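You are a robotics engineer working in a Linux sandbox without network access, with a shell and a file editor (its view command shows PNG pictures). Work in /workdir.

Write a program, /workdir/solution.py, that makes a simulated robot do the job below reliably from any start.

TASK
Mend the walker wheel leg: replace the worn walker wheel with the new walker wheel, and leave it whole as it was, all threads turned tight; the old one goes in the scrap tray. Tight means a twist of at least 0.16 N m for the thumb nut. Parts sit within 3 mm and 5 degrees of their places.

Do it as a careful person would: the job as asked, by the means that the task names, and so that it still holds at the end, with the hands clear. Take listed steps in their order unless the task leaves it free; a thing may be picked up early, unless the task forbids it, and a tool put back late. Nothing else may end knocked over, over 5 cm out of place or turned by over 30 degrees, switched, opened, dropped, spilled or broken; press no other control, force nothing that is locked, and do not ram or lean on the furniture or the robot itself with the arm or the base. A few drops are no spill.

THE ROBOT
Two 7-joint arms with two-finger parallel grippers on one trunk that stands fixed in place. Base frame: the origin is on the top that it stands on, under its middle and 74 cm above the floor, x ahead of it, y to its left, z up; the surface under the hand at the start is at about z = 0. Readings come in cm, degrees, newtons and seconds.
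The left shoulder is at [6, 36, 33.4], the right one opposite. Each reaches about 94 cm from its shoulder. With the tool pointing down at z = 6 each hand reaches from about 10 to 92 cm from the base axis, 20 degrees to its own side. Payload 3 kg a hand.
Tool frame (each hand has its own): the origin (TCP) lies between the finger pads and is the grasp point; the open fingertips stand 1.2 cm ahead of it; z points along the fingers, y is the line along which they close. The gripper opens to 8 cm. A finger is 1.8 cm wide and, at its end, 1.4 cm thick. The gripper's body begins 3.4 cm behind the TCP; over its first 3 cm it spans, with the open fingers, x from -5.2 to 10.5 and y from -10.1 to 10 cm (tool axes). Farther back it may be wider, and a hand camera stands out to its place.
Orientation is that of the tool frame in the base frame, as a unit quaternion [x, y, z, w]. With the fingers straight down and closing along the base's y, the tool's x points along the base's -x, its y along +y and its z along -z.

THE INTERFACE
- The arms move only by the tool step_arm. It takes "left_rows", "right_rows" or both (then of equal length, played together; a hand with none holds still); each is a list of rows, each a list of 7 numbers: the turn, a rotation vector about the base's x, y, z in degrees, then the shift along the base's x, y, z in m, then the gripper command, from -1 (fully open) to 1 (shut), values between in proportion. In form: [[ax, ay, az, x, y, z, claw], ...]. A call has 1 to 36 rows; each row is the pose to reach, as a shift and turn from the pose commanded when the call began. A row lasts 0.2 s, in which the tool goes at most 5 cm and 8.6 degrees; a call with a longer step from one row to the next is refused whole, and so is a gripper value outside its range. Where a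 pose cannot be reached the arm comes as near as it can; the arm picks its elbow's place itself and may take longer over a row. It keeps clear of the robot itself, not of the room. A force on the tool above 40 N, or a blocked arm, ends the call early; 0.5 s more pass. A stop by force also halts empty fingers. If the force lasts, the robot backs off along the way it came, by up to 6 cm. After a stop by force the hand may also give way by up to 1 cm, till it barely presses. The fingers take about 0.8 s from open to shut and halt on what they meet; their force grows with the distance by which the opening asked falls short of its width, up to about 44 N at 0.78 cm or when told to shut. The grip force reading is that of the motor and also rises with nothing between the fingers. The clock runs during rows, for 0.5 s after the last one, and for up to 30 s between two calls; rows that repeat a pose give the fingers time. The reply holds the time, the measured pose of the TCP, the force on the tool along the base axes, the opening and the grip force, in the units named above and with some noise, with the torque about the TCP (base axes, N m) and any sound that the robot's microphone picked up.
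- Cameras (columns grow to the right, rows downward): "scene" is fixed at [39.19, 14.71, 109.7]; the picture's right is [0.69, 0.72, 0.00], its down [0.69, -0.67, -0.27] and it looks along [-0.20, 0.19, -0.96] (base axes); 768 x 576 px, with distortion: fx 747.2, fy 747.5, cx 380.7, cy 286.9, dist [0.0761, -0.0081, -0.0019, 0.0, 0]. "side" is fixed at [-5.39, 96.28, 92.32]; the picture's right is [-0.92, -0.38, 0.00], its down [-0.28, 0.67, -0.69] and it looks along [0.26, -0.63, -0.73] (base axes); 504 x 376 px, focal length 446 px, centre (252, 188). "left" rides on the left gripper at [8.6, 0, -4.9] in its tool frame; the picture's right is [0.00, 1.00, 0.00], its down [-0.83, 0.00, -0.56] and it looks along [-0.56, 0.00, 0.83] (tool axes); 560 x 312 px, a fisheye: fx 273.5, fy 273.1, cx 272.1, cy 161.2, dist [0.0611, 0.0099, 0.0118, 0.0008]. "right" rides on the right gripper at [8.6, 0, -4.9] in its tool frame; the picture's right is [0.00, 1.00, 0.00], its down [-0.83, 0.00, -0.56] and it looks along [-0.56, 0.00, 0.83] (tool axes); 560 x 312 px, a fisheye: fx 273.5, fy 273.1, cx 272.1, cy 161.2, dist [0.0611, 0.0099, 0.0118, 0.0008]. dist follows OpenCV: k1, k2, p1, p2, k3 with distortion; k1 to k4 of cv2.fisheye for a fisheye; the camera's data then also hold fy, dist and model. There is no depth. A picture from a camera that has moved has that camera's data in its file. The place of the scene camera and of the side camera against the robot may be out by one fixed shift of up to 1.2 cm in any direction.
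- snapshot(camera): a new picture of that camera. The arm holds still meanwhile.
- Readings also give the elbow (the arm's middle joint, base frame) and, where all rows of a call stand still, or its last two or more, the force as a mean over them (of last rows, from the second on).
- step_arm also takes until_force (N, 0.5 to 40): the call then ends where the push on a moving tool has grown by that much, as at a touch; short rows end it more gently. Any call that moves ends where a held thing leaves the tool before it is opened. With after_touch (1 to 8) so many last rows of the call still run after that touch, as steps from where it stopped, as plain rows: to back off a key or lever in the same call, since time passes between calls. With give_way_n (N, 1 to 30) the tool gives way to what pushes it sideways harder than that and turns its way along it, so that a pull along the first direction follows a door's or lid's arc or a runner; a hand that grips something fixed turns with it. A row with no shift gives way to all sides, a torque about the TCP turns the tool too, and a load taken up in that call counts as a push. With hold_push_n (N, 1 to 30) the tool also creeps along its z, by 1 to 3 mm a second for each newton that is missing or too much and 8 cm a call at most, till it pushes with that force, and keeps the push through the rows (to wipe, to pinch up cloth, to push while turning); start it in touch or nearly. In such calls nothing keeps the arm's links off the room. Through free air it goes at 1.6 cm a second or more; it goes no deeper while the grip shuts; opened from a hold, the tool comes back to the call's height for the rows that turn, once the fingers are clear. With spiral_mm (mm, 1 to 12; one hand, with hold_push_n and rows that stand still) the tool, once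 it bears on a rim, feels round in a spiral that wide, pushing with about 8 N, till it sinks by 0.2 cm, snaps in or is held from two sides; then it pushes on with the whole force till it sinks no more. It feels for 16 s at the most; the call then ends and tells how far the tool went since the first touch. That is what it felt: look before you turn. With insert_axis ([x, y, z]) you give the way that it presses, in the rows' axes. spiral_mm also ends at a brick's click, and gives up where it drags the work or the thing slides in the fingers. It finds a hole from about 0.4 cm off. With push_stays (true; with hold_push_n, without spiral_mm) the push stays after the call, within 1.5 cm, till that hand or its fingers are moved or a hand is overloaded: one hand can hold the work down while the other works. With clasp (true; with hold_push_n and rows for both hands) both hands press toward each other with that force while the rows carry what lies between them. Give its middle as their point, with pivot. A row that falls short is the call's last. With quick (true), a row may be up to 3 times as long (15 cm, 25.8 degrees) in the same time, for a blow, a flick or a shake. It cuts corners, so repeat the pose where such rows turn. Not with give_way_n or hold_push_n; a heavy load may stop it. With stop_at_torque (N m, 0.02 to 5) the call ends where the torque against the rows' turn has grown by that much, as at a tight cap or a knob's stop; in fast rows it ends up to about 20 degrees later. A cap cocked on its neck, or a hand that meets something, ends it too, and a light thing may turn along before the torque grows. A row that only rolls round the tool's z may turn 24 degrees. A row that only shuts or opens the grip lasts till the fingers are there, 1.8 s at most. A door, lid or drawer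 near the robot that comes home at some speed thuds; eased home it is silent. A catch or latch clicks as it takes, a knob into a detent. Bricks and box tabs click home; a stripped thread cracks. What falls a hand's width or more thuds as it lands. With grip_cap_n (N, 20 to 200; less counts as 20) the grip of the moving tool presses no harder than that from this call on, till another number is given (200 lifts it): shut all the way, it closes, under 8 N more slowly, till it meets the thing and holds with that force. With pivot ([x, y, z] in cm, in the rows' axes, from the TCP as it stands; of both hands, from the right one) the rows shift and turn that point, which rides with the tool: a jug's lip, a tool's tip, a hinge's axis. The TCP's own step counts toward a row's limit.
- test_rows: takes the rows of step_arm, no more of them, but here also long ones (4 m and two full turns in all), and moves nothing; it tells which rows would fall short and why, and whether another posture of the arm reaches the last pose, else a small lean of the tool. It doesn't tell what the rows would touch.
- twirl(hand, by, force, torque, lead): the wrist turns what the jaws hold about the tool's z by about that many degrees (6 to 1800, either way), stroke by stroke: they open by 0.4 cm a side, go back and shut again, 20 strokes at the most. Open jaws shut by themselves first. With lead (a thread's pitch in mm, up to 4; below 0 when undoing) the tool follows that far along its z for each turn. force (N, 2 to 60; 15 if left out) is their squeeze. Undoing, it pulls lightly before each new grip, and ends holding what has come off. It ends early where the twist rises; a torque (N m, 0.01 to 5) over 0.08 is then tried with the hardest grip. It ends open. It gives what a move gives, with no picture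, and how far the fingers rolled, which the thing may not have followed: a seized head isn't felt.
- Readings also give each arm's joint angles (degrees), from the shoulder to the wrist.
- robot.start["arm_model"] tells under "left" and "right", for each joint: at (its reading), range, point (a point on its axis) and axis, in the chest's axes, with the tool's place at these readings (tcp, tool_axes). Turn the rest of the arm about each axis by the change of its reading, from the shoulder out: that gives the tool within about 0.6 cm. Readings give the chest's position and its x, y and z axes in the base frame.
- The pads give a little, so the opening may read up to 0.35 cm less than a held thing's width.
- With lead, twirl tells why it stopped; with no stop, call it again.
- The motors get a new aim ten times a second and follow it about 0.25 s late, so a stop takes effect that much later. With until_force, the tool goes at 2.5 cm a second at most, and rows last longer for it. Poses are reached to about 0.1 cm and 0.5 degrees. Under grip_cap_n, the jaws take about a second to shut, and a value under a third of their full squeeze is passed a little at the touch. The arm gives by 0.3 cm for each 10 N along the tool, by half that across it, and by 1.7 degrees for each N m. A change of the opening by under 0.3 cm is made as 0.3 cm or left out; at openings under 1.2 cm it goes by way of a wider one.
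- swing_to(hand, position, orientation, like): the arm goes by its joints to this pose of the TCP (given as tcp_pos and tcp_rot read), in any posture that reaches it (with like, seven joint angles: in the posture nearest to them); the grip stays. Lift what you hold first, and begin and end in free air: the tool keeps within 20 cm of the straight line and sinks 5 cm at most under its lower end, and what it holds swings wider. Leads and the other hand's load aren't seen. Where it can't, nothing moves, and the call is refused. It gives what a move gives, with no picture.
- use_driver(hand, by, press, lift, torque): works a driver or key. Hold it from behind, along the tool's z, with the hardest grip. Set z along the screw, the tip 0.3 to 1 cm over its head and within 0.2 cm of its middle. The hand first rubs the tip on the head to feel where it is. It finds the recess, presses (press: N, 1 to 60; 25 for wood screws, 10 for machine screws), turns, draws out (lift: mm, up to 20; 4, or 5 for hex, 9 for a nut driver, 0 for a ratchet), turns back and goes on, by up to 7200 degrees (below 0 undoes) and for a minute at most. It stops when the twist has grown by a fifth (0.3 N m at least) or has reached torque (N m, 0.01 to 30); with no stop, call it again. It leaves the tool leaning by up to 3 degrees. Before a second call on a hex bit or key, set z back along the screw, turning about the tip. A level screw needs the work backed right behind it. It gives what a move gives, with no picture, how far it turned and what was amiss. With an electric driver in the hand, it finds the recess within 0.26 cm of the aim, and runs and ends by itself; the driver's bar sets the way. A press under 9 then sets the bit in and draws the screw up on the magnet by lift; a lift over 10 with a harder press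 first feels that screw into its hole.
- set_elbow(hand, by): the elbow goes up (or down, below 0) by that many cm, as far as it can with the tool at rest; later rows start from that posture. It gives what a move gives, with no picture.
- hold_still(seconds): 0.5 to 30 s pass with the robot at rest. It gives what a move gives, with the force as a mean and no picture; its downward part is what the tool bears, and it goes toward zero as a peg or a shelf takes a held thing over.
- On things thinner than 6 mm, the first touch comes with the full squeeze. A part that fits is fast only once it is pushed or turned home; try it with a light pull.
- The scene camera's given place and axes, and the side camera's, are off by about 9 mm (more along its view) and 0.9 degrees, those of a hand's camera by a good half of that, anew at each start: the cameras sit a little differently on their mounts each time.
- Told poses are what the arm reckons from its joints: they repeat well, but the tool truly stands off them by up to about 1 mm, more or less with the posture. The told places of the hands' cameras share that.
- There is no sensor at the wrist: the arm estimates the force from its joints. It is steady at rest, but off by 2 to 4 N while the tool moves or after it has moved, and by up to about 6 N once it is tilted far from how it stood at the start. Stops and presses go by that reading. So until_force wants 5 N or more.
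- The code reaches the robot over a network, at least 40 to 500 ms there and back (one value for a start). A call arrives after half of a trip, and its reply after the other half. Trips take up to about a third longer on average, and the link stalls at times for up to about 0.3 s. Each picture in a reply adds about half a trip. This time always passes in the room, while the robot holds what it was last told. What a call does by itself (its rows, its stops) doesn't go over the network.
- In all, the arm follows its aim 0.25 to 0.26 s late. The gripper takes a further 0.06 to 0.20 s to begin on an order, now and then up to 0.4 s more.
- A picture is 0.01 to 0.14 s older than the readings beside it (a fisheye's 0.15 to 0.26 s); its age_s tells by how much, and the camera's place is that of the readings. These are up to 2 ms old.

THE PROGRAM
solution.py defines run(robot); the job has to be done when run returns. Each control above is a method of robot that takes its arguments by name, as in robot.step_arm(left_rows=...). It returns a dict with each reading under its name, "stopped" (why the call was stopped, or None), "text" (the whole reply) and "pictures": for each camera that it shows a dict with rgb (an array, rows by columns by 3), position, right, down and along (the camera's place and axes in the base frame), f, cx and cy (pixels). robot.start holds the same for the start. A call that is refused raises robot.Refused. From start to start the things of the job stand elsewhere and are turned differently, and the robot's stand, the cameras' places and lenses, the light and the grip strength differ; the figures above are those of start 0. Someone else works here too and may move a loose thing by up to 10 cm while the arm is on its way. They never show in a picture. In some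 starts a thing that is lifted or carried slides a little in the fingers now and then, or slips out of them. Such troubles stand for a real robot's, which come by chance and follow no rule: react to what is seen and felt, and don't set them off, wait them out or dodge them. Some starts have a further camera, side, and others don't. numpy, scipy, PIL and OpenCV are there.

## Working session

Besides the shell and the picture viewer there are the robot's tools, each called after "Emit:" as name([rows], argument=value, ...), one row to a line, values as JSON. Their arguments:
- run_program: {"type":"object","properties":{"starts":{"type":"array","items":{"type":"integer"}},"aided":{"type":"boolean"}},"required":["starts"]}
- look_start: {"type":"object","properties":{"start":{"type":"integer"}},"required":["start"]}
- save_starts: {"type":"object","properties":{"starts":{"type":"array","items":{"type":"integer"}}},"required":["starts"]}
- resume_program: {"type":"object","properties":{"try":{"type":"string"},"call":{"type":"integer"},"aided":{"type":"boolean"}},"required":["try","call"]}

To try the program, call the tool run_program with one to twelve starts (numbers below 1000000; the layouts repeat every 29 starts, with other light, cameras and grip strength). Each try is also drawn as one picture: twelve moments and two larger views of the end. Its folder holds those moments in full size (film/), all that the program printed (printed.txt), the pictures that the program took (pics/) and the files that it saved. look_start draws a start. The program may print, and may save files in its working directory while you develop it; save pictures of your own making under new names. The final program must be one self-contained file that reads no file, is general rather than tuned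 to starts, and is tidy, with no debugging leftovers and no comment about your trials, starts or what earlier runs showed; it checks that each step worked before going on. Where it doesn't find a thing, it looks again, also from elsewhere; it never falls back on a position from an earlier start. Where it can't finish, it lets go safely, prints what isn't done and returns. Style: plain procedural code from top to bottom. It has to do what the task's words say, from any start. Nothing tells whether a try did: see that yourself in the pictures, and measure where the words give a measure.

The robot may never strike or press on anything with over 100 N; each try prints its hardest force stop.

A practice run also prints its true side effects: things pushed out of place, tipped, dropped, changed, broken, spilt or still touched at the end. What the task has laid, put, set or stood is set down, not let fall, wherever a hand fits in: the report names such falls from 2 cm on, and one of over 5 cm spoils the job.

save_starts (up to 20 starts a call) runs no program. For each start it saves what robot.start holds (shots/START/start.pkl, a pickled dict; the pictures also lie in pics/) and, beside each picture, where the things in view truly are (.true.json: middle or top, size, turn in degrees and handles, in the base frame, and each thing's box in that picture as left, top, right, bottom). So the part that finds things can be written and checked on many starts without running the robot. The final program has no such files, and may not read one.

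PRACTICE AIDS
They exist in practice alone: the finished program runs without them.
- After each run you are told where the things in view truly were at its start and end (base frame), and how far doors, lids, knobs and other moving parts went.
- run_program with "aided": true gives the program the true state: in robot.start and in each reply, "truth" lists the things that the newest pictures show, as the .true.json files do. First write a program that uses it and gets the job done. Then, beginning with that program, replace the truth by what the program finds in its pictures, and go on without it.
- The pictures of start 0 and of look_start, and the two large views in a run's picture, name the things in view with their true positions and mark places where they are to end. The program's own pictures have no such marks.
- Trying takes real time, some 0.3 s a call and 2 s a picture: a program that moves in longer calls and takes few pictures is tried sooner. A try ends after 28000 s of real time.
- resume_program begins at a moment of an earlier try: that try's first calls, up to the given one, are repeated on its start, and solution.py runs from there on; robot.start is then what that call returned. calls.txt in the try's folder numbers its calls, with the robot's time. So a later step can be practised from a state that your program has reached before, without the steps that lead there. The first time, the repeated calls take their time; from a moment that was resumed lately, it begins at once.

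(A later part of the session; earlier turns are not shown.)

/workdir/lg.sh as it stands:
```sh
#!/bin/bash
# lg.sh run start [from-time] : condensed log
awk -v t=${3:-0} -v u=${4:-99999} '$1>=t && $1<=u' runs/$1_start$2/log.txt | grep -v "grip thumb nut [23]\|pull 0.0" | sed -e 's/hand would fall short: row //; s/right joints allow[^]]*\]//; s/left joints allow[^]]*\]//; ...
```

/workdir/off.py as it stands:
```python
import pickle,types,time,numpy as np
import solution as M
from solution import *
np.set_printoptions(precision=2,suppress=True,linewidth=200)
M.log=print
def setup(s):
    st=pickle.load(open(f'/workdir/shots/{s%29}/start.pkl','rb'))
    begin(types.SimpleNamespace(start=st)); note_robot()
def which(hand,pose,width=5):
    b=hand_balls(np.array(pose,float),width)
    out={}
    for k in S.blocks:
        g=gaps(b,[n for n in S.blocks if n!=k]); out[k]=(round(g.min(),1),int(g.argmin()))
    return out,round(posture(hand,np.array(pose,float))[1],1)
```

```bash
cd /workdir && cat p0_const.py p1_core.py pdev.py && cat build.sh release.py
```

```text
# The wheel: radii, and heights over its underside.
TYRE, RIM_OUT, RIM_IN, RIM_TOP, HUB_TOP = 6.25, 5.16, 4.6, 2.25, 3.4
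HUB_GRIP, WHEEL_TILTS = 3.75, (34, 42)   # the hand leans so that the axle passes its palm
# The jig: heights over the table, and the clamps' distances from the axle.
WHEEL_SEAT, AXLE_TOP, CLAMP_TOP, CLAMPS = 6.4, 14.2, 6.5, (10.1, 24.2)
TRAY_HALF, TRAY_TOP, TRAY_FLOOR = 8.5, 3.5, 0.4
LEAFLET = (21, 9.65, -5.5, 26.5)     # half length, half depth, its ridge's offset and height
# The small parts from the top of the axle down. foot and face are the heights of the edges of the
# round side, seat that of the underside on the axle, tips that of the fingertips in a grip.
# holes lists the circles on the upper (1) and the lower (-1) end as (radius, height, end), and
# grooves the heights of those round the side.
PARTS = {
    "axle cap": SimpleNamespace(colour="blue", radius=0.88, foot=0, face=1.45, seat=13.2, tips=0.2, sided=True,
                                holes=[(0.42, 0, -1)], grooves=[0.95]),
    "thumb nut": SimpleNamespace(colour="brass", radius=1.5, foot=0.35, face=1.38, seat=11.5, tips=0.15, sided=True,
                                 holes=[(0.45, 1.38, 1), (0.45, 0, -1), (0.72, 0, -1)], grooves=[]),
    "washer": SimpleNamespace(colour="steel", radius=1.35, foot=0, face=0.25, seat=11.2, tips=-0.1, sided=False,
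                              holes=[(0.45, 0.25, 1), (0.45, 0, -1)], grooves=[]),
    "spacer": SimpleNamespace(colour="black", radius=0.96, foot=0, face=1.4, seat=9.8, tips=0.3, sided=False,
                              holes=[(0.52, 1.4, 1), (0.52, 0, -1)], grooves=[]),
}
TABLE_TILTS = (-32, -16, 0, 16, 32, 47)   # as far as the hand can lean with its fingertips on the table
PITCH, THREAD_TOP = 0.125, 12.28     # the nut leaves its thread with its underside at THREAD_TOP
STROKE, TORQUE = 270, 0.28
WHEELS = WORN, NEW = "worn wheel", "new wheel"
# The hand as balls (x, y, z, radius) in the tool's axes: body, camera and wrist.
HAND_BALLS = ([(x, y, z, r) for y in (-7.6, -4, 0, 4, 7.6) for x, z, r in ((0, -5.9, 2.5), (0, -9, 2.8))]
              + [(x, y, z, r) for y in (-1.5, 1.5) for x, z, r in ((-3.3, -5.5, 2.1), (-3.3, -8, 2.1), (8.3, -5.6, 2.2))]
              + [(x, y, -4.7, 1.1) for x in (-1, 1) for y in (-9, 9)] + [(5, 0, -9, 2.5)]
              + [(0, 0, -15, 5.5), (0, 0, -21, 6), (0, 0, -26, 5.5)])
LEAST_GAP, LEAST_MARGIN = 0.4, -6
CAMERA, SIGHT = np.array([8.6, 0, -4.9]), np.array([-0.56, 0, 0.83])
SURVEY = ([42, -6, 40, 0, 12], [26, -4, 38, 0, 34], [28, 20, 38, 30, 17], [36, -20, 38, 0, 17])
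"""Replace the worn wheel of the walker leg with the new one.

Lengths are in cm, angles in degrees. A pose is [x, y, z, yaw, tilt]: the hand camera
faces along yaw, and tilt leans the hand's body that way.
"""
from contextlib import suppress
from itertools import groupby, islice, product
from types import SimpleNamespace

import cv2
import numpy as np
from scipy.ndimage import gaussian_filter1d, map_coordinates
from scipy.optimize import least_squares
from scipy.spatial.transform import Rotation

HANDS = ("right", "left")
SIDE = {"right": -1, "left": 1}
DOWN = Rotation.from_quat([0, 1, 0, 0])
UP = np.array([0.0, 0, 1])
TIP = 1.2                    # the fingertips, ahead of the TCP

S = SimpleNamespace()


class Trouble(Exception):
    """A step that cannot be finished."""


class Slipped(Exception):
    """The held thing has left the fingers."""


# ---------------------------------------------------------------- arms

def turn(yaw, tilt=0.0):
    return Rotation.from_euler("ZY", [yaw, tilt], degrees=True) * DOWN


def heading(angle):
    return np.array([np.cos(np.radians(angle)), np.sin(np.radians(angle))])


def wrap(angle, middle=0.0):
    return (angle - middle + 180) % 360 - 180 + middle


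def polar(hand, xy):
    """Distance and bearing of a place from the hand's shoulder."""
    d = np.asarray(xy[:2]) - S.arm[hand]["point"][0][:2]
    return np.hypot(*d), wrap(np.degrees(np.arctan2(d[1], d[0])), -45 * SIDE[hand])


def easy_yaw(hand, xy):
    """The yaw at which the last joint is in the middle of its range."""
    return polar(hand, xy)[1] - 45 * SIDE[hand]


def tool_of(hand, joints):
    """The tool's place and axes, the Jacobian and the joints' places at these angles (radians)."""
    arm = S.arm[hand]
    axes, shift = np.eye(3), np.zeros(3)
    lines, points = [], []
    for axis, point, angle in zip(arm["axis"], arm["point"], joints - arm["at"]):
        lines.append(axes @ axis)
        points.append(axes @ point + shift)
        step = cv2.Rodrigues(lines[-1] * angle)[0]
        axes, shift = step @ axes, step @ (shift - points[-1]) + points[-1]
    tcp = axes @ arm["tcp"] + shift
    jacobian = np.vstack([np.cross(lines, tcp - np.array(points)).T, 30 * np.array(lines).T])
    return tcp, axes @ arm["tool_axes"].T, jacobian, points


def posture(hand, pose, wrist=35):
    """The joints' places for a pose with the elbow up, and how far they keep from their ends."""
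    reach, bearing = polar(hand, pose)
    joints = np.radians([-SIDE[hand] * bearing, reach - 40, 0, 190 - 1.2 * reach, 0, wrist,
                         SIDE[hand] * (pose[3] - bearing)])
    goal, margin = turn(*pose[3:]).as_matrix(), -99.0
    free = [0, 1, 3, 4, 5, 6]
    for _ in range(25):
        tcp, axes, jacobian, points = tool_of(hand, joints)
        error = np.r_[pose[:3] - tcp, 30 * cv2.Rodrigues(goal @ axes.T)[0].ravel()]
        if np.linalg.norm(error) < 0.2:
            joints = np.degrees(joints)
            low, high = S.arm[hand]["range"].T
            margin = min((joints - low).min(), (high - joints).min(), joints[3] - 35)
            break
        j = jacobian[:, free]
        step = np.linalg.solve(j.T @ j + np.eye(6), j.T @ error)
        joints[free] += step / max(1, 2 * abs(step).max())
    if margin < 0 and wrist > 0 and pose[4] > 0:
        return max((points, margin), posture(hand, pose, -30), key=lambda found: found[1])
    return points, margin


def reading(hand, name):
    return np.array(S.reply[f"{hand}_{name}"], float)


def tcp(hand):
    return reading(hand, "tcp_pos")


def adopt(hand):
    """Take the measured pose for the commanded one."""
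    S.turned[hand] = Rotation.from_quat(reading(hand, "tcp_rot"))
    yaw, tilt, _ = (S.turned[hand] * DOWN.inv()).as_euler("ZYX", degrees=True)
    S.pose[hand] = np.r_[tcp(hand), wrap(yaw, easy_yaw(hand, tcp(hand))), tilt]


def rows_for(hand, poses, widths):
    rows, last = [], np.zeros(3)
    for pose, width in zip(poses, widths):
        twist = (turn(*pose[3:]) * S.turned[hand].inv()).as_rotvec(degrees=True)
        other_way = twist * (1 - 360 / max(np.linalg.norm(twist), 1e-9))
        last = min(twist, other_way, key=lambda vector: np.linalg.norm(vector - last))
        rows.append([*map(float, last), *map(float, (pose[:3] - S.pose[hand][:3]) / 100), float(1 - width / 4)])
    return rows


def play(hand, poses, width=None, **options):
    """Run through the poses, one a row. Returns why the arm stopped early, or None."""
    if width is not None:
        S.width[hand] = width
    for first in range(0, len(poses), 36):
        part = poses[first:first + 36]
        S.reply = S.robot.step_arm(**{f"{hand}_rows": rows_for(hand, part, [S.width[hand]] * 36)}, **options)
        S.pose[hand], S.turned[hand] = np.array(part[-1], float), turn(*part[-1][3:])
        stopped = S.reply["stopped"] or ("out of reach" if "out of reach" in S.reply["text"] else None)
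        if stopped or np.linalg.norm(tcp(hand) - S.pose[hand][:3]) > 0.5:
            adopt(hand)
        if stopped and "as much as was asked" not in stopped or "heard" in S.reply["text"]:
            log("STOP", stopped, [l for l in S.reply["text"].split("\n") if not l.startswith(("left_", "right_", "chest", "clock", "stopped"))], tcp(hand), reading(hand, "gripper_width"))
        if S.held and reading(hand, "gripper_width") < S.held_width - 0.6:
            log("SLIP", S.held, tcp(hand))
            S.place[S.held], S.held = tcp(hand) * [1, 1, 0], None
            raise Slipped
        if stopped:
            return stopped
    return None


def line(start, end, pace=4.0):
    change = np.asarray(end, float) - start
    count = max(np.linalg.norm(change[:3]) / pace, np.hypot(*change[3:]) / 8, 1)
    return [start + change * t for t in np.linspace(0, 1, int(np.ceil(count)) + 1)[1:]]


def arc(hand, start, end):
    """Poses from start to end that swing round the shoulder instead of cutting past it."""
    (r0, a0), (r1, a1) = polar(hand, start), polar(hand, end)
    length = np.linalg.norm([r1 - r0, np.radians(a1 - a0) * max(r0, r1), end[2] - start[2]])
    count = max(length / 4.5, np.hypot(*(end - start)[3:]) / 8, 1)
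    poses = []
    for t in np.linspace(0, 1, int(np.ceil(count)) + 1)[1:]:
        poses.append(start + (end - start) * t)
        poses[-1][:2] = S.arm[hand]["point"][0][:2] + (r0 + (r1 - r0) * t) * heading(a0 + (a1 - a0) * t)
    return poses


def begin(robot):
    vars(S).clear()
    S.robot, S.reply = robot, robot.start
    S.arm, S.pose, S.turned, S.width, S.resting = {}, {}, {}, {}, {}
    S.mount = {hand: np.zeros(6) for hand in HANDS}
    S.hand, S.held, S.place, S.calibrated, S.ready = "right", None, {}, set(), set()
    S.axle, S.nut = np.zeros(2), PARTS["thumb nut"].seat
    S.doubts, S.failures, S.chance = 0, 0, np.random.default_rng(0)
    chest = np.array(robot.start["chest position"])
    for hand in HANDS:
        arm = {key: np.array(value, float) for key, value in robot.start["arm_model"][hand].items()}
        arm["axis"] /= np.linalg.norm(arm["axis"], axis=1)[:, None]
        S.arm[hand] = dict(arm, at=np.radians(arm["at"]), point=arm["point"] + chest, tcp=arm["tcp"] + chest)
        S.width[hand] = 8.0
        adopt(hand)


def log(*a):
    np.set_printoptions(precision=2, suppress=True, linewidth=200)
    with open("log.txt", "a") as f:
        print("%4.0f" % S.reply["clock"], *[round(float(x), 2) if isinstance(x, (float, np.floating)) else x for x in a], file=f)


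def keep(name, pics, guess):
    import pickle
    S.kept = getattr(S, "kept", []) + [(name, getattr(S, "true", None), pics, S.mount["right"], guess)]
    pickle.dump(S.kept, open("drops.pkl", "wb"))
#!/bin/bash
cd /workdir; cat p1_core.py p0_const.py pdev.py p2_eyes.py p3_shapes.py $(ls p4_*.py 2>/dev/null) p5_plan.py p6_job.py > solution.py; python3 -m py_compile solution.py && (python3 -m pyflakes solution.py 2>/dev/null; wc -l solution.py)
"""Build solution.py without the development log."""
import ast, re, glob
parts = ["p1_core.py", "p0_const.py", "p2_eyes.py", "p3_shapes.py", "p4_parts.py", "p5_plan.py", "p6_job.py"]
lines = "".join(open(p).read() for p in parts).split("\n")
def is_dev(node):
    return isinstance(node, ast.Expr) and isinstance(node.value, ast.Call) and getattr(node.value.func, "id", "") in ("log", "keep")
tree = ast.parse("\n".join(lines))
drop = set()
for node in ast.walk(tree):
    if is_dev(node) or isinstance(node, ast.If) and not node.orelse and all(is_dev(n) for n in node.body):
        drop |= set(range(node.lineno - 1, node.end_lineno))
text = "\n".join(l for i, l in enumerate(lines) if i not in drop)
assert not re.search(r"(?<![.\w])(log|keep)\(", text)
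open("solution.py", "w").write(text)
compile(text, "solution.py", "exec")
print(len(text.split("\n")), "lines")
```

```bash
cd /workdir && sed -n 340,465p p6_job.py
```

```text
                choices += [(cost - worth / 2 + S.chance.uniform(0, 1), poses, short)] if worth else []
    choices.sort(key=lambda choice: choice[0])
    taken = travel(hand, [poses for _, poses, _ in choices], width=width)
    low = taken[1] - [0, 0, next(short for _, poses, short in choices if poses is taken), 0, 0]
    settle(hand, low + [0, 0, 2.5, 0, 0], 0.08)
    if not feel(hand, low[2] + 0.5, pace=0.2):
        feel(hand, low[2], pace=0.07)
    log("fetch", name, low, taken[1][2] - low[2], tcp(hand))
    held = grip(hand, name, part.radius)
    rise(hand, taken[0][2], 1)
    if held:
        tilts = []
        for goal, group in groupby(turnings(axis, *low[3:]), key=lambda way: way[0]):
            nexts = (TABLE_TILTS[-(goal > 0)], TABLE_TILTS[-2 if goal > 0 else 1], 0) if goal else [0]
            tilts += [pair[::-1] for pair in product(nexts, [tilt for _, tilt in group][::2])]
        park(hand, name, tilts)


def secure(hand, name):
    """Find a part that has fallen, and see that it lies on the table, out of the wheels' way."""
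    middle, axis = find_part(hand, name)
    if S.place[name][2] > 0.25 and abs(axis[2]) > 0.5 or middle[2] > 1.75 or np.linalg.norm(middle[:2] - S.axle) < 10:
        fetch(hand, name, middle, axis)
    return name in S.blocks


def make_ready(hand, name):
    """Find a part; tells whether it stands ready on the table, and brings it a step nearer to that if not."""
    middle, axis = find_part(hand, name)
    if axis[2] > 0.97 and S.place[name][2] < 0.25 and table_grips(hand, middle, name):
        return True
    fetch(hand, name, middle, axis)
    return False


def pick_part(hand, name):
    """Take a part that stands on the table. Returns how it sits in the fingers, or None."""
    part = PARTS[name]
    S.ready.discard(name)
    try:
        _, above, low = travel(hand, table_grips(hand, S.place[name], name), width=2 * part.radius + 1.6)
    except Trouble:
        return fetch(hand, name, *find_part(hand, name))
    del S.blocks[name]
    pic = look(hand)
    score, at = spot_part(pic, part, S.place[name] * [1, 1, 0], 2)
    log("part", name, score, at)
    if score < 0.5:
        return None
    v, agree = fit_part(pic, part, at * [1, 1, 0], [1, 1, 0, 0, 0])
    shift, S.place[name] = np.linalg.norm(v[:2] - low[:2]), v[:3]
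    log("fit", name, v, agree, shift, low)
    if shift > 1:
        return None
    glide(hand, np.r_[v[:2], above[2:]])
    height, grasp = TIP + part.tips, None
    settle(hand, np.r_[v[:2], height + 0.6, low[3:]])
    if touch_down(hand, height, height + 0.4):
        glide(hand, moved(hand, xy=v[:2], z=height if part.tips > 0 else tcp(hand)[2] - 0.03))
        seen, agree = fit_part(look(hand), part, v[:3], [0.015, 0.015, 0.2, 0, 0], (5, 3, 2))
        grasp = SimpleNamespace(ahead=(v[:2] - tcp(hand)[:2]) @ heading(low[3]), below=tcp(hand)[2],
                                seen_below=tcp(hand)[2] - (seen[2] if agree > 0.3 else v[2]))
        log("ref", name, tcp(hand)[2], seen[:3] - v[:3], agree, np.array(list(vars(grasp).values())))
        grip(hand, name, part.radius)
    rise(hand, low[2] + 6)
    return grasp if S.held else None


def held_offset(hand, part, grasp):
    """How far, ahead and to the left, the held part looks to be off the place in the fingers that it was taken at."""
    yaw = S.pose[hand][3]
    expected = tcp(hand) + [*grasp.ahead * heading(yaw), -grasp.seen_below]
    v, agree = fit_part(look(hand), part, expected, [0.2, 0.2, 0, 0, 0], (8, 5, 3, 2))
    log("held", placed([v[:3] - expected], [0, 0, -S.pose[hand][3]])[0] * 10, agree)
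    return placed([v[:3] - expected], [0, 0, -yaw])[0, :2] if agree > 0.2 else np.full(2, np.inf)


def over_axle(hand, z, offset=0):
    return np.r_[S.axle - offset, z, easy_yaw(hand, S.axle), 0]


def by_axle(name):
    return name not in S.place or np.linalg.norm(S.place[name][:2] - S.axle) < 2


def grip_on_axle(hand, name):
    """Take hold of a part that sits on the axle, from up to three sides; tells whether it is there."""
    part = PARTS[name]
    for side in np.outer((0, 60, -60), [0, 0, 0, 1, 0]):
        travel(hand, [[over_axle(hand, 19) + side]], 2 * part.radius + 1.6)
        settle(hand, over_axle(hand, 16.6) + side, 0.06)
        feel(hand, (S.nut if name == "thumb nut" else part.seat) + part.tips + TIP, 8, 0.5)
        if grip(hand, name, part.radius):
            return True
        rise(hand, 19)
    return False


def roll(hand, yaw):
    count = int(abs(yaw - S.pose[hand][3]) / 23) + 1
    return play(hand, [moved(hand, yaw=y) for y in np.linspace(S.pose[hand][3], yaw, count + 1)[1:]])


def stroke(hand, way):
    """Take the nut anew and turn it by one stroke: way is 1 to undo it, -1 to do it up."""
    part, middle = PARTS["thumb nut"], easy_yaw(hand, S.axle)
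    if S.held:
        let_go(hand, 2 * part.radius + 1)
    roll(hand, middle - way * STROKE / 2)
    settle(hand, moved(hand, xy=S.axle, z=S.nut + part.tips + TIP), 0.08)
    if not grip(hand, "thumb nut", part.radius):
        raise Trouble("the thumb nut is not between the fingers")
    glide(hand, moved(hand, z=S.pose[hand][2] + way * PITCH))
    roll(hand, middle + way * STROKE / 2)
    S.nut = min(S.nut + way * PITCH * STROKE / 360, THREAD_TOP)


def nut_lifts(hand):
    before = tcp(hand)[2]
    play(hand, line(S.pose[hand], moved(hand, z=before + 0.5), 0.1), until_force=11)
    log("pull", tcp(hand)[2] - before)
    return tcp(hand)[2] > before + 0.35


def unscrew(hand):
    for _ in range(14):
```

```bash
cd /workdir && cat p5_plan.py && cat ed.py && cat probe_182.py probe_base.py
```

```text
# ---------------------------------------------------------------- keeping clear

def block(place, x, y, z, radius=0.0):
    """An upright box, widened by radius, that spans x, y and z in the axes of place (x, y, yaw)."""
    yaw = place[2] if len(place) > 2 else 0
    return np.r_[place[:2], heading(yaw), x, y, z, radius]


def post(place, radius, top, bottom=-9):
    return block(place[:2], (0, 0), (0, 0), (bottom, top), radius)


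def gaps(balls, skip=()):
    """How far each ball (x, y, z, radius) is from each known thing, in the order of S.blocks."""
    x, y, cos, sin, x0, x1, y0, y1, z0, z1, radius = np.vstack(list(S.blocks.values())).T
    dx, dy, z = balls[:, :1] - x, balls[:, 1:2] - y, balls[:, 2:3]
    u, v = cos * dx + sin * dy, cos * dy - sin * dx
    flat = np.hypot(u - np.clip(u, x0, x1), v - np.clip(v, y0, y1)) - radius
    up = np.maximum(z - z1, z0 - z)
    apart = np.where((flat > 0) & (up > 0), np.hypot(flat, up), np.maximum(flat, up)) - balls[:, 3:]
    firsts = np.cumsum([0, *map(len, S.blocks.values())])[:-1]
    return np.where([name in skip for name in S.blocks], 999, np.minimum.reduceat(apart, firsts, 1))


def note_robot():
    S.blocks = {"robot": [post([0, 0], 5, 5), block([0, 0], (-12, 3), (0, 0), (-9, 11), 2.5), post([-6, 0], 2, 200)]}
    for hand in HANDS:
        shoulder = S.arm[hand]["point"][0]
        S.blocks["robot"] += [block(shoulder[:2], (-13, 1), (-8.5, 8.5), (-9, 5), 1.3),
                              block(shoulder[:2], (-8, 0), (0, 0), (-9, 14), 7.3), post(shoulder, 7, 21),
                              post(shoulder, 10, 27, 21), post(shoulder, 13, 48, 27)]


def note_jig(jig):
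    S.blocks["jig"] = [block(jig, (-5.5, 28.5), (-4.7, 4.7), (-9, 1.6)), block(jig, (0, 30), (-1.5, 1.5), (-9, 5.5)),
                       block(jig, (4, 28), (9.3, 15.7), (-9, 1)), block(jig, (7, 25), (12, 13), (-9, 1.8)),
                       *[block(jig, (x - 1.5, x + 1.5), (-3.5, 3.5), (-9, CLAMP_TOP + 0.5)) for x in CLAMPS]]
    S.blocks["axle"] = [post(jig, 1.5, 13), post(jig, 0.9, 15)]
    S.blocks["bench"] = [block(jig, (-200, 200), (-200, -35), (-9, 200)),     # the wall behind it
                         block(jig, (-200, -42), (-200, 200), (-9, 9)),       # the other work on it
                         block(jig, (-200, -56), (-200, -12), (-9, 28))]


def note_leaflet(place):
    """The leaflet, and the space behind it, which no camera has seen."""
    half_length, half_depth, ridge, top = LEAFLET
    ends = (-half_length - 1.5, half_length + 1.5)
    S.blocks["leaflet"] = [block(place, ends, (-half_depth, half_depth + (ridge - half_depth) * part),
                                 (-9, top * (part + 0.1))) for part in np.arange(0, 0.95, 0.1)]
    S.blocks["leaflet"].append(block(place, (-half_length, 80), (-60, -2), (42, 200)))


def hand_balls(pose, width):
    fingers = [(0, side * (width / 2 + y), z, r) for side in (-1, 1) for y, z, r in ((0.7, 0.3, 0.9), (1.2, -1.8, 1.3))]
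    balls = np.array(fingers + HAND_BALLS)
    balls[:, :3] = pose[:3] + turn(*pose[3:]).apply(balls[:, :3])
    if S.held in WHEELS:
        tyre = circle(pose[:3] - [0, 0, HUB_GRIP - 1.5], TYRE - 1.5, 12)
        balls = np.vstack([balls, np.c_[tyre, np.full(12, 1.5)]])
    return balls


def hand_gaps(poses, skip, width):
    return gaps(np.vstack([hand_balls(pose, width) for pose in poses]), skip).min(0)


def room(hand, poses, skip=(), width=5.0):
    """The least gap between the arm and each thing, and the least margin of its joints, over the poses."""
    forearm, margin = [], np.inf
    for pose in poses:
        points, spare = posture(hand, pose)
        forearm.append(np.c_[points[4] + np.outer([0, 0.3, 0.6], points[3] - points[4]), [7.5, 8, 7]])
        margin = min(margin, spare)
        if margin < LEAST_MARGIN:
            break
    return np.minimum(hand_gaps(poses, skip, width), gaps(np.vstack(forearm), [*skip, "robot"]).min(0)), margin


def yaws(hand, xy, step=10):
    return easy_yaw(hand, xy) + np.arange(-150, 151, step)


def merit(hand, poses, skip=(), width=5.0):
    """How roomy and easy the poses are for the arm; zero if it cannot take them."""
    between = [pose for a, b in zip(poses, poses[1:]) for pose in line(a, b, 1.5)]
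    if any(len(some) and hand_gaps(some, skip, width).min() < LEAST_GAP for some in (poses, between)):
        return 0
    apart, margin = room(hand, poses, skip, width)
    if apart.min() < LEAST_GAP or margin < LEAST_MARGIN:
        return 0
    return 2 + min(*apart, 4) + min(margin, 25) / 10


def ranked(hand, options, skip=(), width=5.0, least=0):
    """Those options (lists of poses) that the arm can take, the best first; failures make the order vary."""
    options = [np.array(poses, float) for poses in options]
    merits = np.array([merit(hand, poses, skip, width) for poses in options])
    efforts = np.array([np.linalg.norm(poses[0] - S.pose[hand]) / (150 if S.held else 300) for poses in options])
    efforts += S.chance.uniform(0, np.clip((S.failures - 1) / 2, 0, 2), len(options))
    return [options[i] for i in np.argsort(efforts - merits) if merits[i] > least]


def ways(hand, start, goal):
    """Paths between two poses, the short ones first: up, round the shoulder, perhaps by a place to turn at, and down."""
    lowest = max(start[2], goal[2])
    shoulder, bearing = S.arm[hand]["point"][0][:2], (polar(hand, start)[1] + polar(hand, goal)[1]) / 2
    places = [shoulder + reach * heading(bearing + side) for reach in (34, 44, 54) for side in (-36, -18, 0, 18, 36)]
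    places += [pose[:2] + [ahead, 0] for pose in (start, goal) for ahead in (0, 10)]
    found = []
    for z in lowest + np.array([up for up in (0, 3.5, 7, 11, 16, 22, 30) if up == 0 or lowest + up < 42]):
        first, last = np.r_[start[:2], z, start[3:]], np.r_[goal[:2], z, goal[3:]]
        found.append([first, last])
        for xy in places:
            middle = [np.r_[xy, first[2:]], np.r_[xy, last[2:]]]
            found += [[first, *middle, last], [*middle, last] if start[2] < goal[2] else [first, *middle]]
    found = [np.array([start, *way, goal]) for way in found]
    for stops in sorted(found, key=lambda stops: np.linalg.norm(np.diff(stops[:, :3], axis=0), axis=1).sum() + len(stops)):
        yield [pose for a, b in zip(stops, stops[1:]) if abs(b - a).max() > 0.01 for pose in arc(hand, a, b)] + [goal]


def routes(hand, goal, width):
    """Paths to the goal: those that keep well clear as they are found, then the clearest of the others.

    Well clear of a thing is 2.5 cm, or nearly as far as the two ends keep from it.
    """
    apart, margin = room(hand, [S.pose[hand], goal], (), width)
    wanted, needed = np.minimum(apart - 0.3, 2.5), np.minimum(apart - 0.3, LEAST_GAP)
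    spare, narrow = min(2, margin - 2), []
    for path in ways(hand, S.pose[hand], goal):
        apart, margin = hand_gaps(path, (), width), 0
        if all(apart > wanted):
            apart, margin = room(hand, path, (), width)
        if all(apart > wanted) and margin > spare:
            yield path
        elif all(apart > needed) and margin > LEAST_MARGIN:
            narrow.append((min(apart - wanted), path))
    for _, path in sorted(narrow, key=lambda entry: -entry[0])[:60]:
        apart, margin = room(hand, path, (), width)
        if all(apart > needed) and margin > LEAST_MARGIN:
            log("narrow", list(S.blocks)[np.argmin(apart - wanted)], apart[np.argmin(apart - wanted)], min(apart - wanted), margin)
            yield path


def objection(hand, path, after=()):
    """Why the robot could not take the path and the poses after it, or None."""
    picks = np.unique(np.linspace(0, len(path) - 1, 36 - len(after)).round().astype(int))
    rows = rows_for(hand, [*(path[i] for i in picks), *after], [S.width[hand]] * 36)
    try:
        text = S.robot.test_rows(**{f"{hand}_rows": rows})["text"]
    except S.robot.Refused as refusal:
        text = f"the rows fall short: {refusal}"
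    if "fall short" in text:
        log("TEST", len(rows), text[text.find("(row"):][:60], "NCP" if "no clear posture" in text else "AP", path[-1])
    return text if "fall short" in text else None


def travel(hand, options, width=None):
    """Go to the first pose of the first option that can be reached, and return that option."""
    options = options[:30]
    paths = [routes(hand, poses[0], max(S.width[hand], width or 3)) for poses in options]
    for tries in (2, 10):
        for i, poses in enumerate(options):
            for path in islice(paths[i], tries):
                reason = objection(hand, path, poses[1:])
                if not reason:
                    if play(hand, path, width):
                        raise Trouble(f"the {hand} arm was stopped on its way")
                    return poses
                if "no clear posture" in reason:
                    paths[i] = []
                    break
    raise Trouble(f"the {hand} arm finds no clear way")


def withdraw(hand):
    """Draw the hand in, high above the table; a wrist that has flipped over is swung back on the way."""
    shoulder = S.arm[hand]["point"][0][:2]
    bearing = -SIDE[hand] * np.clip(-SIDE[hand] * polar(hand, S.pose[hand])[1], -20, 45)
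    near = np.r_[shoulder + 38 * heading(bearing), max(S.pose[hand][2], 38), bearing, 0]
    if is_twisted(hand):
        play(hand, line(S.pose[hand], np.r_[S.pose[hand][:2], max(S.pose[hand][2], 28), S.pose[hand][3:]]))
        S.reply = S.robot.swing_to(hand=hand, position=near[:3].tolist(), orientation=turn(bearing).as_quat().tolist(),
                                   like=[-SIDE[hand] * float(bearing), -30, 0, 138, 0, 70, 0])
        adopt(hand)
        log("swing", reading(hand, "joint angles"), S.reply["stopped"])
    elif S.pose[hand][2] < 30:
        travel(hand, [[near]])
    play(hand, arc(hand, S.pose[hand], near))


def is_twisted(hand):
    upper_arm, forearm = abs(reading(hand, "joint angles")[[2, 4]])
    return upper_arm > 70 or forearm > 100


def use(hand):
    """Rest the other hand out of the way, and bring this one out."""
    other = HANDS[hand == "right"]
    if other not in S.resting:
        withdraw(other)
        S.resting[other], away = S.pose[other], 35 if other == "left" else -50
        play(other, arc(other, S.pose[other], np.r_[S.arm[other]["point"][0][:2] + 38 * heading(away), 42, away, 0]))
    S.hand = hand
    if hand in S.resting:
        play(hand, arc(hand, S.pose[hand], S.resting.pop(hand)))
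    if is_twisted(hand):
        withdraw(hand)
def sub(f,a,b,n=1):
    s=open(f).read(); assert s.count(a)>=1,(f,a); assert n!=1 or s.count(a)==1,(f,a,s.count(a)); open(f,'w').write(s.replace(a,b))
def fn(f,name,new):
    """replace top-level function name by new text ('' deletes)"""
    import re
    s=open(f).read()
    m=re.search(r'^def %s\(.*?(?=^def |^# -----|^class |\Z)'%name,s,re.S|re.M); assert m,name
    last=m.end()==len(s)
    open(f,'w').write(s[:m.start()]+(new.strip('\n')+('\n' if last else '\n\n\n') if new else '')+s[m.end():])


def run(robot):
    begin(robot)
    note_robot()
    S.axle = np.array([35.98, 8.97])
    S.mount["right"] = np.array([0.05, -0.64, 1.19, 0.85, 0.5, -0.06])
    note_jig(np.r_[S.axle, 90.64])
    note_leaflet(np.array([59.37, 27.31, 84.69]))
    S.place[WORN] = np.r_[S.axle, WHEEL_SEAT]
    note(WORN)
    S.width["right"] = float(reading("right", "gripper_width"))
    S.place["thumb nut"], S.nut = np.r_[S.axle, 0], THREAD_TOP
    S.calibrated.add("right")
    S.overview = []
    stand_down("right")
    print(grip_on_axle("right", "thumb nut"))
    unscrew("right")
    rise("right", AXLE_TOP + TIP + 1.2, 0.5)
    rise("right", 22)
    look("right")
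    print(open("log.txt").read())


def true_of(name):
    key={"washer":"axle washer","spacer":"spacer bush"}.get(name,name)
    for t in S.truth or []:
        if t["name"]==key: return t

def setup94(robot):
    begin(robot); note_robot()
    S.width["right"]=float(reading("right","gripper_width"))
    S.mount["right"]=np.array([0.25,0.36,0.17,0.22,0.31,-0.76]); S.calibrated.add("right")
    S.axle=np.array([35.92,3.93]); note_jig(np.r_[S.axle,89.64]); note_leaflet(np.array([61,27.02,91.34]))
    S.resting["left"]=None
    for n,p in {WORN:[*S.axle,6.4],NEW:[15.72,-10.67,0],"tray":[40.68,-18.03,15],"axle cap":[47.92,-0.03,0],"thumb nut":[53.97,-6.05,0],"washer":[12.01,9.93,0],"spacer":[23.96,-0.1,0]}.items():
        S.place[n]=np.array(p,float); note(n)

def shot(hand):
    r=S.robot.snapshot(camera=hand); S.truth=r.get("truth")
    if isinstance(S.truth,dict): S.truth=S.truth.get("things")
    pic=r["pictures"][hand]
    return dict(pic, hand=hand, position=np.array(pic["position"], float))


look = shot
_keep = keep
def keep(name, pics, guess):
    S.true = true_of(name)
    log("TRUE", S.true and (S.true["centre"], S.true["tilt"]))
    _keep(name, pics, guess)

def overview(hand):
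    rise(hand,32)
    S.overview=[look_from(hand,p) for p in SURVEY[:2]]
```

```bash
cd /workdir && W=170 ./lg.sh 051 227 | tail -70; ls runs | tail -15
```

```text
 205 parked washer [42.05 -7.87 1.29] [82.89 0. ] 5.5 0
 212 swing [ 36. -31.8 1.7 142.6 0.9 69.2 -0.8] None
 221 grip spacer 1.89 [36.04 4.13 11.31]
 240 parked spacer [16.09 4.14 1.49] [165.75 -0.1 ] 7 0
 246 tray 0.98 [ 40.5 -22.21 -15. ]
 246 search tray [ 40.82 -21.89 0. ] [ 40.5 -22.21 -15. ]
 251 wheel worn wheel 0.94 [36.06 4.07 8.65]
 251 fit worn wheel [36.05 4.03 8.67 -0.44 0.25] right [36.06 4.07 19.15 88.11 34. ] [36.06 4.07 10.15 88.11 34. ]
 259 grip worn wheel 2.95 [36.04 4.05 10.19]
 266 held wheel 0.57 [ 0.04 0. -0.06 0.88 0.44]
 273 laid [ 40.56 -22.15 0.39] [ 40.5 -22.21 0.4 ]
 276 wheel worn wheel 0.94 [ 40.5 -22.21 2.65]
 276 in tray [ 40.5 -22.21 0.4 ] [ 40.66 -22.21 75. ]
 305 mount left [ -0.32 0.29 0.25 0.52 -0.24 0.33 40.62 -22.23] 0.23 [0.96 0.95 0.95 0.92 0.96]
 305 TEST 18 (row 15: the robot's body; 0.9 c NCP [ 6.06 -18.53 12.75 -214.92 34. ]
 305 TEST 15 (row 14: the robot's body; 1.2 c NCP [ 14.06 -18.53 12.75 -214.92 34. ]
 305 TEST 24 (row 21: the robot's body; 3.2 c NCP [ 6.06 -18.53 12.75 -204.92 34. ]
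 305 TEST 36 (row 35: the robot's body; 3.5 c NCP [ 14.06 -18.53 12.75 15.08 34. ]
 312 wheel new wheel 0.48 [ 6.06 -18.73 2.25]
 312 fit new wheel [ 5.97 -18.75 2.27 -0.11 -0.05] left [ 14.06 -18.53 12.75 -224.92 34. ] [ 6.06 -18.53 3.75 -224.92 34. ]
 318 grip new wheel 2.95 [ 6.04 -18.85 3.76]
 327 held wheel 0.55 [-0.06 0.02 -0.04 0.06 0.31]
 338 seat [36.06 4.05 6.39]
 342 mounted [36.11 4.09 8.7 0.24 -0.78]
 363 part spacer 0.93 [16.3 4.24 0.7 ]
 363 fit spacer [16.29 4.2 0. 0. 0. ] 0.91 0.21 [ 16.09 4.13 1.2 165.86 0. ]
 370 ref spacer 1.5 [-0.06 -0.03 -0.13] 0.85 [0.07 1.5 1.63]
 372 grip spacer 1.89 [16.35 4.18 1.5 ]
 378 held [ 1.59 -0.9 0. ] 0.88
 386 helix [-0.13 0.09 -3.7 ] [ 0. -0.8 0.2]
 392 down spacer 9.82
 396 part washer 0.84 [42.02 -7.9 0.12]
 396 fit washer [42.06 -7.94 0. 0. 0. ] 0.75 0.07 [42.05 -7.87 1.2 82.95 0. ]
 406 ref washer 1.25 [ 0.04 -0.01 -0.06] 0.71 [-0.04 1.25 1.31]
 408 grip washer 2.66 [42.16 -7.91 1.24]
 413 held [ 0.02 -0.58 0. ] 0.83
 421 helix [ 0.23 0.01 -3.3 ] [-0.6 -0.3 -1.4]
 426 down washer 11.19
 433 part thumb nut 0.72 [12.22 10.1 0.86]
 433 fit thumb nut [12.2 10.12 0. 0. 0. ] 0.76 0.12 [12.1 10.07 1.2 -7.57 0. ]
 443 ref thumb nut 1.32 [ 0.05 -0. -0.11] 0.77 [-0.02 1.32 1.43]
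 452 held [ 1.42 -0.67 0. ] 0.81
 461 helix [-0.04 -0.61 -4.4 ] [ 0.5 0.5 -0.1]
 464 down thumb nut 12.24
 575 twirl ['fingers rolled: 303.0', 'strokes: 4', 'stopped: the twist at the wrist rose to the torque asked for'] the twist at the wrist rose to the torque asked for 303
 588 twirl ['fingers rolled: 1.0', 'strokes: 2', 'stopped: the twist at the wrist rose to the torque asked for'] the twist at the wrist rose to the torque asked for 1.0
 593 part axle cap 0.0 [20.1 0.03 0. ]
 595 part axle cap 0.82 [29.12 3.77 0.72]
 606 pose axle cap 0.64 [29.22 3.75 0.7 ] [-0.03 0.04 1. ] 4
 606 search axle cap [20.1 0.03 0. ] [29.22 3.75 -0.02]
 606 TROUBLE the right arm finds no clear way
 614 part axle cap 0.58 [39.57 18.26 0.72]
 628 pose axle cap 0.36 [38.63 16.37 3.23] [-0.05 -0.81 0.59] 4
 628 part axle cap 0.53 [33.47 18.42 0.72]
 648 pose axle cap 0.3 [33.91 15.82 3.16] [0.16 0.34 0.93] 4
 648 search axle cap [29.22 3.75 0. ] None
 656 part axle cap 0.92 [29.17 3.69 0.72]
 672 pose axle cap 0.67 [29.26 3.74 0.67] [-0.03 -0. 1. ] 4
 672 search axle cap [29.22 3.75 0. ] [29.26 3.74 -0.06]
 672 TROUBLE the right arm finds no clear way
 683 swing [ 40.4 -31.9 3.9 142.5 2.4 69.2 -2.1] None
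 689 part axle cap 0.59 [39.4 18.36 0.72]
 704 pose axle cap 0.21 [39.82 19.21 -0.11] [-0.18 -0.23 0.96] 4
 704 part axle cap 0.51 [33.47 18.52 0.72]
 726 pose axle cap 0.18 [33.37 18.79 0.14] [0.06 0.13 0.99] 4
 726 search axle cap [29.26 3.74 0. ] None
 734 part axle cap 0.92 [29.17 3.65 0.72]
 749 pose axle cap 0.64 [29.2 3.73 0.73] [0. 0.05 1. ] 4
 749 search axle cap [29.26 3.74 0. ] [29.2 3.73 0. ]
 749 TROUBLE the right arm finds no clear way
050_start219
050_start220
050_start221
051_start212
051_start222
051_start223
051_start224
051_start225
051_start227
051_start228
051_start229
051_start230
051_start231
051_start232
051_start233
```

```bash
cd /workdir && sed -n 322,345p p6_job.py; cat p2_eyes.py | sed -n 1,175p; ls runs/051_start227; tail -5 runs/051_start227/calls.txt
```

```text
def fetch(hand, name, middle, axis):
    """Take a part however it lies, and set it down in the open, turned as far toward upright as the hand can."""
    part = PARTS[name]
    width, toward = 2 * part.radius + 1.2, np.degrees(np.arctan2(axis[1], axis[0]))
    floor = max(middle[2] - abs(axis[2]) * (part.face - part.foot) / 2 - np.hypot(*axis[:2]) * part.radius, 0)
    headings = [*yaws(hand, middle, 15), *wrap(toward + np.array([0, 180]), easy_yaw(hand, middle))]
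    choices = []
    del S.blocks[name]
    for yaw, tilt, aside, short in product(headings, TABLE_TILTS, (0, -0.4, 0.4), (0, 0.7, 1.4)):
        askew = abs(axis[:2] @ heading(yaw + 90))
        if askew < 0.3:
            z = max(middle[2] + 0.4, floor + tips_down(tilt) + min(part.tips, 0.15)) + short
            poses = np.array([[*middle[:2] + aside * heading(yaw), z + up, yaw, tilt] for up in (5, 0)])
            if hand_gaps(poses[1:], (), width).min() > LEAST_GAP:
                worth = merit(hand, poses, width=width)
                cost = abs(turnings(axis, yaw, tilt)[0][0]) / 20 + 6 * short + 4 * abs(aside) + 8 * askew + abs(tilt) / 40
                choices += [(cost - worth / 2 + S.chance.uniform(0, 1), poses, short)] if worth else []
    choices.sort(key=lambda choice: choice[0])
    taken = travel(hand, [poses for _, poses, _ in choices], width=width)
    low = taken[1] - [0, 0, next(short for _, poses, short in choices if poses is taken), 0, 0]
    settle(hand, low + [0, 0, 2.5, 0, 0], 0.08)
    if not feel(hand, low[2] + 0.5, pace=0.2):

# ---------------------------------------------------------------- cameras

def look(hand):
    pic = S.robot.snapshot(camera=hand)["pictures"][hand]
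    return dict(pic, hand=hand, position=np.array(pic["position"], float))


def camera(pic, error=None):
    """The true place and axes of a hand camera; error is its shift and turn on the mount."""
    error = S.mount[pic["hand"]] if error is None else error
    axes = np.array([pic["right"], pic["down"], pic["along"]])
    return pic["position"] + error[:3] @ axes, cv2.Rodrigues(np.radians(error[3:]))[0].T @ axes


def fisheye(pic, angle):
    return angle * np.polyval([*pic["dist"][::-1], 1], angle ** 2)


def project(pic, points, error=None):
    eye, axes = camera(pic, error)
    p = (np.asarray(points) - eye) @ axes.T
    off = np.hypot(p[..., 0], p[..., 1]) + 1e-9
    scale = fisheye(pic, np.arctan2(off, p[..., 2])) / off
    return np.stack([pic["cx"] + pic["f"] * scale * p[..., 0],
                     pic["cy"] + pic["fy"] * scale * p[..., 1]], -1)


def inside(pic, pixels, border=2):
    height, width = pic["rgb"].shape[:2]
    return ((pixels > border) & (pixels < [width - 1 - border, height - 1 - border])).all(-1)


def plan_view(pic, middle, half, z, step, image=None):
    """The picture as a map of the level z: its colours, what is in view, and each cell's place."""
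    ticks = np.arange(-round(half / step), round(half / step) + 1) * step
    grid = np.stack(np.meshgrid(middle[0] + ticks, middle[1] + ticks), -1)
    pixels = project(pic, np.dstack([grid, np.full(grid.shape[:2], z)])).astype(np.float32)
    image = pic["rgb"].astype(np.float32) if image is None else image.astype(np.float32)
    view = cv2.remap(image, pixels, None, cv2.INTER_LINEAR, borderMode=cv2.BORDER_REPLICATE)
    return view, inside(pic, pixels), grid


def circle(centre, radius, count=90):
    angles = np.linspace(0, 2 * np.pi, count, endpoint=False)
    return np.asarray(centre) + radius * np.stack([np.cos(angles), np.sin(angles), 0 * angles], -1)


def posed(points, v):
    """The points of a round thing whose axis goes through v[:3] and leans by v[3:5]."""
    return v[:3] + points @ cv2.Rodrigues(np.radians([*v[3:5], 0]))[0].T


def ahead(points):
    """The points, moved a little round the upright axis."""
    return points + 0.001 * np.cross([0, 0, 1], points)


def outward(pixels, pixels_ahead):
    along = pixels_ahead - pixels
    return along[..., ::-1] * [-1, 1] / np.linalg.norm(along, axis=-1, keepdims=True)


def brightness(rgb):
    return rgb @ np.array([0.3, 0.55, 0.15], np.float32)


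def find_edges(pic, image, points, v, reach, sign=0):
    """The strongest step in image near each point of a round thing posed by v, as (points, pixels, normals)."""
    pixels = project(pic, posed(points, v))
    normals = outward(pixels, project(pic, posed(ahead(points), v)))
    ticks = np.arange(-reach - 2, reach + 2.01, 0.25)
    at = pixels[:, None] + normals[:, None] * ticks[:, None]
    layers = np.atleast_3d(image).transpose(2, 0, 1)
    slopes = np.array([4 * gaussian_filter1d(map_coordinates(layer, [at[..., 1], at[..., 0]], order=1,
                                                             mode="nearest"), 3, order=1) for layer in layers])
    slope = sign * slopes[0] if sign else np.linalg.norm(slopes, axis=0)
    peak = 8 + slope[:, 8:-8].argmax(1)
    a, b, c = (slope[np.arange(len(peak)), peak + k] for k in (-1, 0, 1))
    offset = ticks[peak] + 0.125 * np.clip((a - c) / (a - 2 * b + c - 1e-9), -1, 1)
    good = (b > 2.5) & (b >= a) & (b >= c) & inside(pic, pixels)
    return points[good], (pixels + normals * offset[:, None])[good], normals[good]


def misses(pic, edges, v, error=None):
    points, pixels, normals = edges
    return ((project(pic, posed(points, v), error) - pixels) * normals).sum(1)


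def fit_round(pic, edges_of, guess, slack, reaches):
    """Fit place and lean of a round thing, each within about its slack; also gives how many edge points agree."""
    start = v = np.r_[guess, 0, 0][:5]
    for reach in reaches:
        edges = edges_of(v, reach)
        if len(edges[0]) < 10:
            return v, 0
        fit = least_squares(lambda d: np.r_[misses(pic, edges, start + slack * d), 0.3 * d],
                            (v - start) / np.maximum(slack, 1e-9), loss="cauchy", f_scale=reach / 3)
        v = start + slack * fit.x
    return v, np.sum(abs(misses(pic, edges, v)) < 0.8)


# ---------------------------------------------------------------- seeing the wheels

def ring_kernels(rings, step):
    """Kernels that sum the outward slope round each (radius, weight)."""
    size = int(max(r for r, _ in rings) / step) + 3
    x, y = np.meshgrid(*[np.arange(-size, size + 1) * step] * 2)
    off = np.hypot(x, y) + 1e-9
    bands = [np.exp(-0.5 * ((off - r) / (0.6 * step)) ** 2) for r, _ in rings]
    total = sum(band * weight / band.sum() for band, (_, weight) in zip(bands, rings))
    return (total * x / off).astype(np.float32), (total * y / off).astype(np.float32)


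def spot_rim(pic, middle, half, levels, step, avoid=None):
    """The best match for a wheel's light rim round middle: its score and its centre."""
    kx, ky = ring_kernels([(RIM_OUT, -0.55), (RIM_IN, 0.45)], step)
    best = (0.0, None)
    for z in levels:
        view, seen, grid = plan_view(pic, middle, half + RIM_OUT, z, step)
        light = cv2.GaussianBlur(np.log(brightness(view) + 15), (0, 0), 0.6)
        gy, gx = np.gradient(light)
        weight = seen / np.sqrt(gx ** 2 + gy ** 2 + 0.03 ** 2)
        score = cv2.filter2D(gx * weight, -1, kx) + cv2.filter2D(gy * weight, -1, ky)
        score[np.abs(grid - middle[:2]).max(-1) > half] = 0
        if avoid is not None:
            score[np.linalg.norm(grid - avoid[:2], axis=-1) < TYRE] = 0
        at = np.unravel_index(score.argmax(), score.shape)
        if score[at] > best[0]:
            best = (float(score[at]), np.r_[grid[at], z])
    return best


def rim_edges(pic, v, reach):
    light = brightness(pic["rgb"].astype(np.float32))
    found = [find_edges(pic, light, circle([0, 0, 0], radius, 120), v, reach, sign)
             for radius, sign in ((RIM_OUT, -1), (RIM_IN, 1))]
    return [np.concatenate(column) for column in zip(*found)]


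def fit_wheel(pic, guess, slack):
    """The centre and lean of a wheel's rim, or None."""
    v, agree = fit_round(pic, lambda v, reach: rim_edges(pic, v, reach), guess, np.array(slack), (6, 4, 3, 2))
    return v if agree > 70 else None


def fit_mount(hand, pics, guess):
    """Fit the camera's error on its mount and the wheel's centre to several views of one wheel."""
    S.mount[hand] = np.zeros(6)
    sightings = [spot_rim(pic, guess, 4, guess[2] + np.arange(-2.4, 2.5, 0.4), 0.15) for pic in pics]
    usable = [(pic, at) for pic, (score, at) in zip(pics, sightings) if score > 0.4]
    if len(usable) < 3:
        return None

    def rough(v):
        misses = [at + camera(pic, np.r_[v[:3], 0, 0, 0])[0] - pic["position"] - [*v[3:], guess[2]]
                  for pic, at in usable]
        return np.r_[np.ravel(misses), 0.05 * v[:3]]

    v = least_squares(rough, np.r_[0, 0, 0, guess[:2]], loss="soft_l1", f_scale=0.3).x
    v = np.r_[v[:3], 0, 0, 0, v[3:]]
    for reach in (5, 4, 3, 2):
        S.mount[hand] = v[:6]
        found = [(pic, rim_edges(pic, np.r_[v[6:], guess[2], 0, 0], reach)) for pic, _ in usable]

        def fine(v):
            return np.concatenate([misses(pic, edges, np.r_[v[6:], guess[2], 0, 0], v[:6]) for pic, edges in found])

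        v = least_squares(lambda v: np.r_[fine(v), np.repeat(v[3:6] * 0.6, 9)], v, loss="cauchy", f_scale=reach / 3).x
    S.mount[hand] = v[:6]
    log('mount', hand, v, np.median(abs(fine(v))), np.array([s for s, _ in sightings]))
    return np.r_[v[6:], guess[2]] if np.median(abs(fine(v))) < 0.6 else None
calls.txt
drops.pkl
film
film.png
log.txt
pics
printed.txt
solution.py
420 744.1 s snapshot
421 744.4 s test_rows
422 748.8 s step_arm
423 748.9 s snapshot
424 755.0 s step_arm
```

```bash
cd /workdir && cat t38.py; ls t3*.py; ls shots | wc -l
```

```text
"""where could the new wheel be laid aside, with all four parts parked"""
import pickle,re,sys
from off import *
D=pickle.load(open('surveys.pkl','rb')); seen=set()
for d,pics,axle,fit,jig in D[::-1]:
    s=int(d.split('start')[1])
    if s%29 in seen: continue
    L=open(f'runs/{d}/log.txt').read()
    vec=lambda t:np.array(t.split(),float)
    try:
        leaf=vec(re.search(r'survey \S+ \[.*?\] \S+ \[.*?\] \S+ \[(.*?)\]',L)[1]); m=vec(re.search(r'mount right \[(.*?)\]',L)[1])
        tray=vec(re.findall(r'search tray \[.*?\] \[(.*?)\]',L)[-1]); home=vec(re.findall(r'fit new wheel \[(.*?)\]',L)[0])[:3]*[1,1,0]
        parks={n:vec(re.search(r'parked %s \[(.*?)\]'%n,L)[1])*[1,1,0] for n in PARTS}
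    except Exception as e: continue
    seen.add(s%29); setup(s); S.mount['right']=m[:6]; S.overview=pics
    S.axle=vec(re.search(r'mounted \[(.*?)\]',L)[1])[:2]; note_jig(np.r_[S.axle,jig[2]]); note_leaflet(leaf)
    S.place.update(parks,tray=tray); S.place[WORN]=np.r_[tray[:2],0.4]
    for n in [*PARTS,'tray',WORN]: note(n)
    S.held=NEW; S.pose['right']=np.r_[S.axle,19,80,34]
    spots=free_spots('right',TYRE); far=[p for p in spots if np.linalg.norm(p[:2]-S.axle)>19]
    ok=[p[:2] for p in far[:40:4] if wheel_stands('right',p,8.5,[])]
    print(s%29,S.axle.round(),'spots',len(spots),'far',len(far),'ok',len(ok),ok[:1],'home',home[:2].round(),np.linalg.norm(home[:2]-S.axle).round(),len(wheel_stands('right',home,8.5,[])),flush=True)
t3.py
t30.py
t31.py
t32.py
t33.py
t34.py
t35.py
t36.py
t37.py
t38.py
29
```

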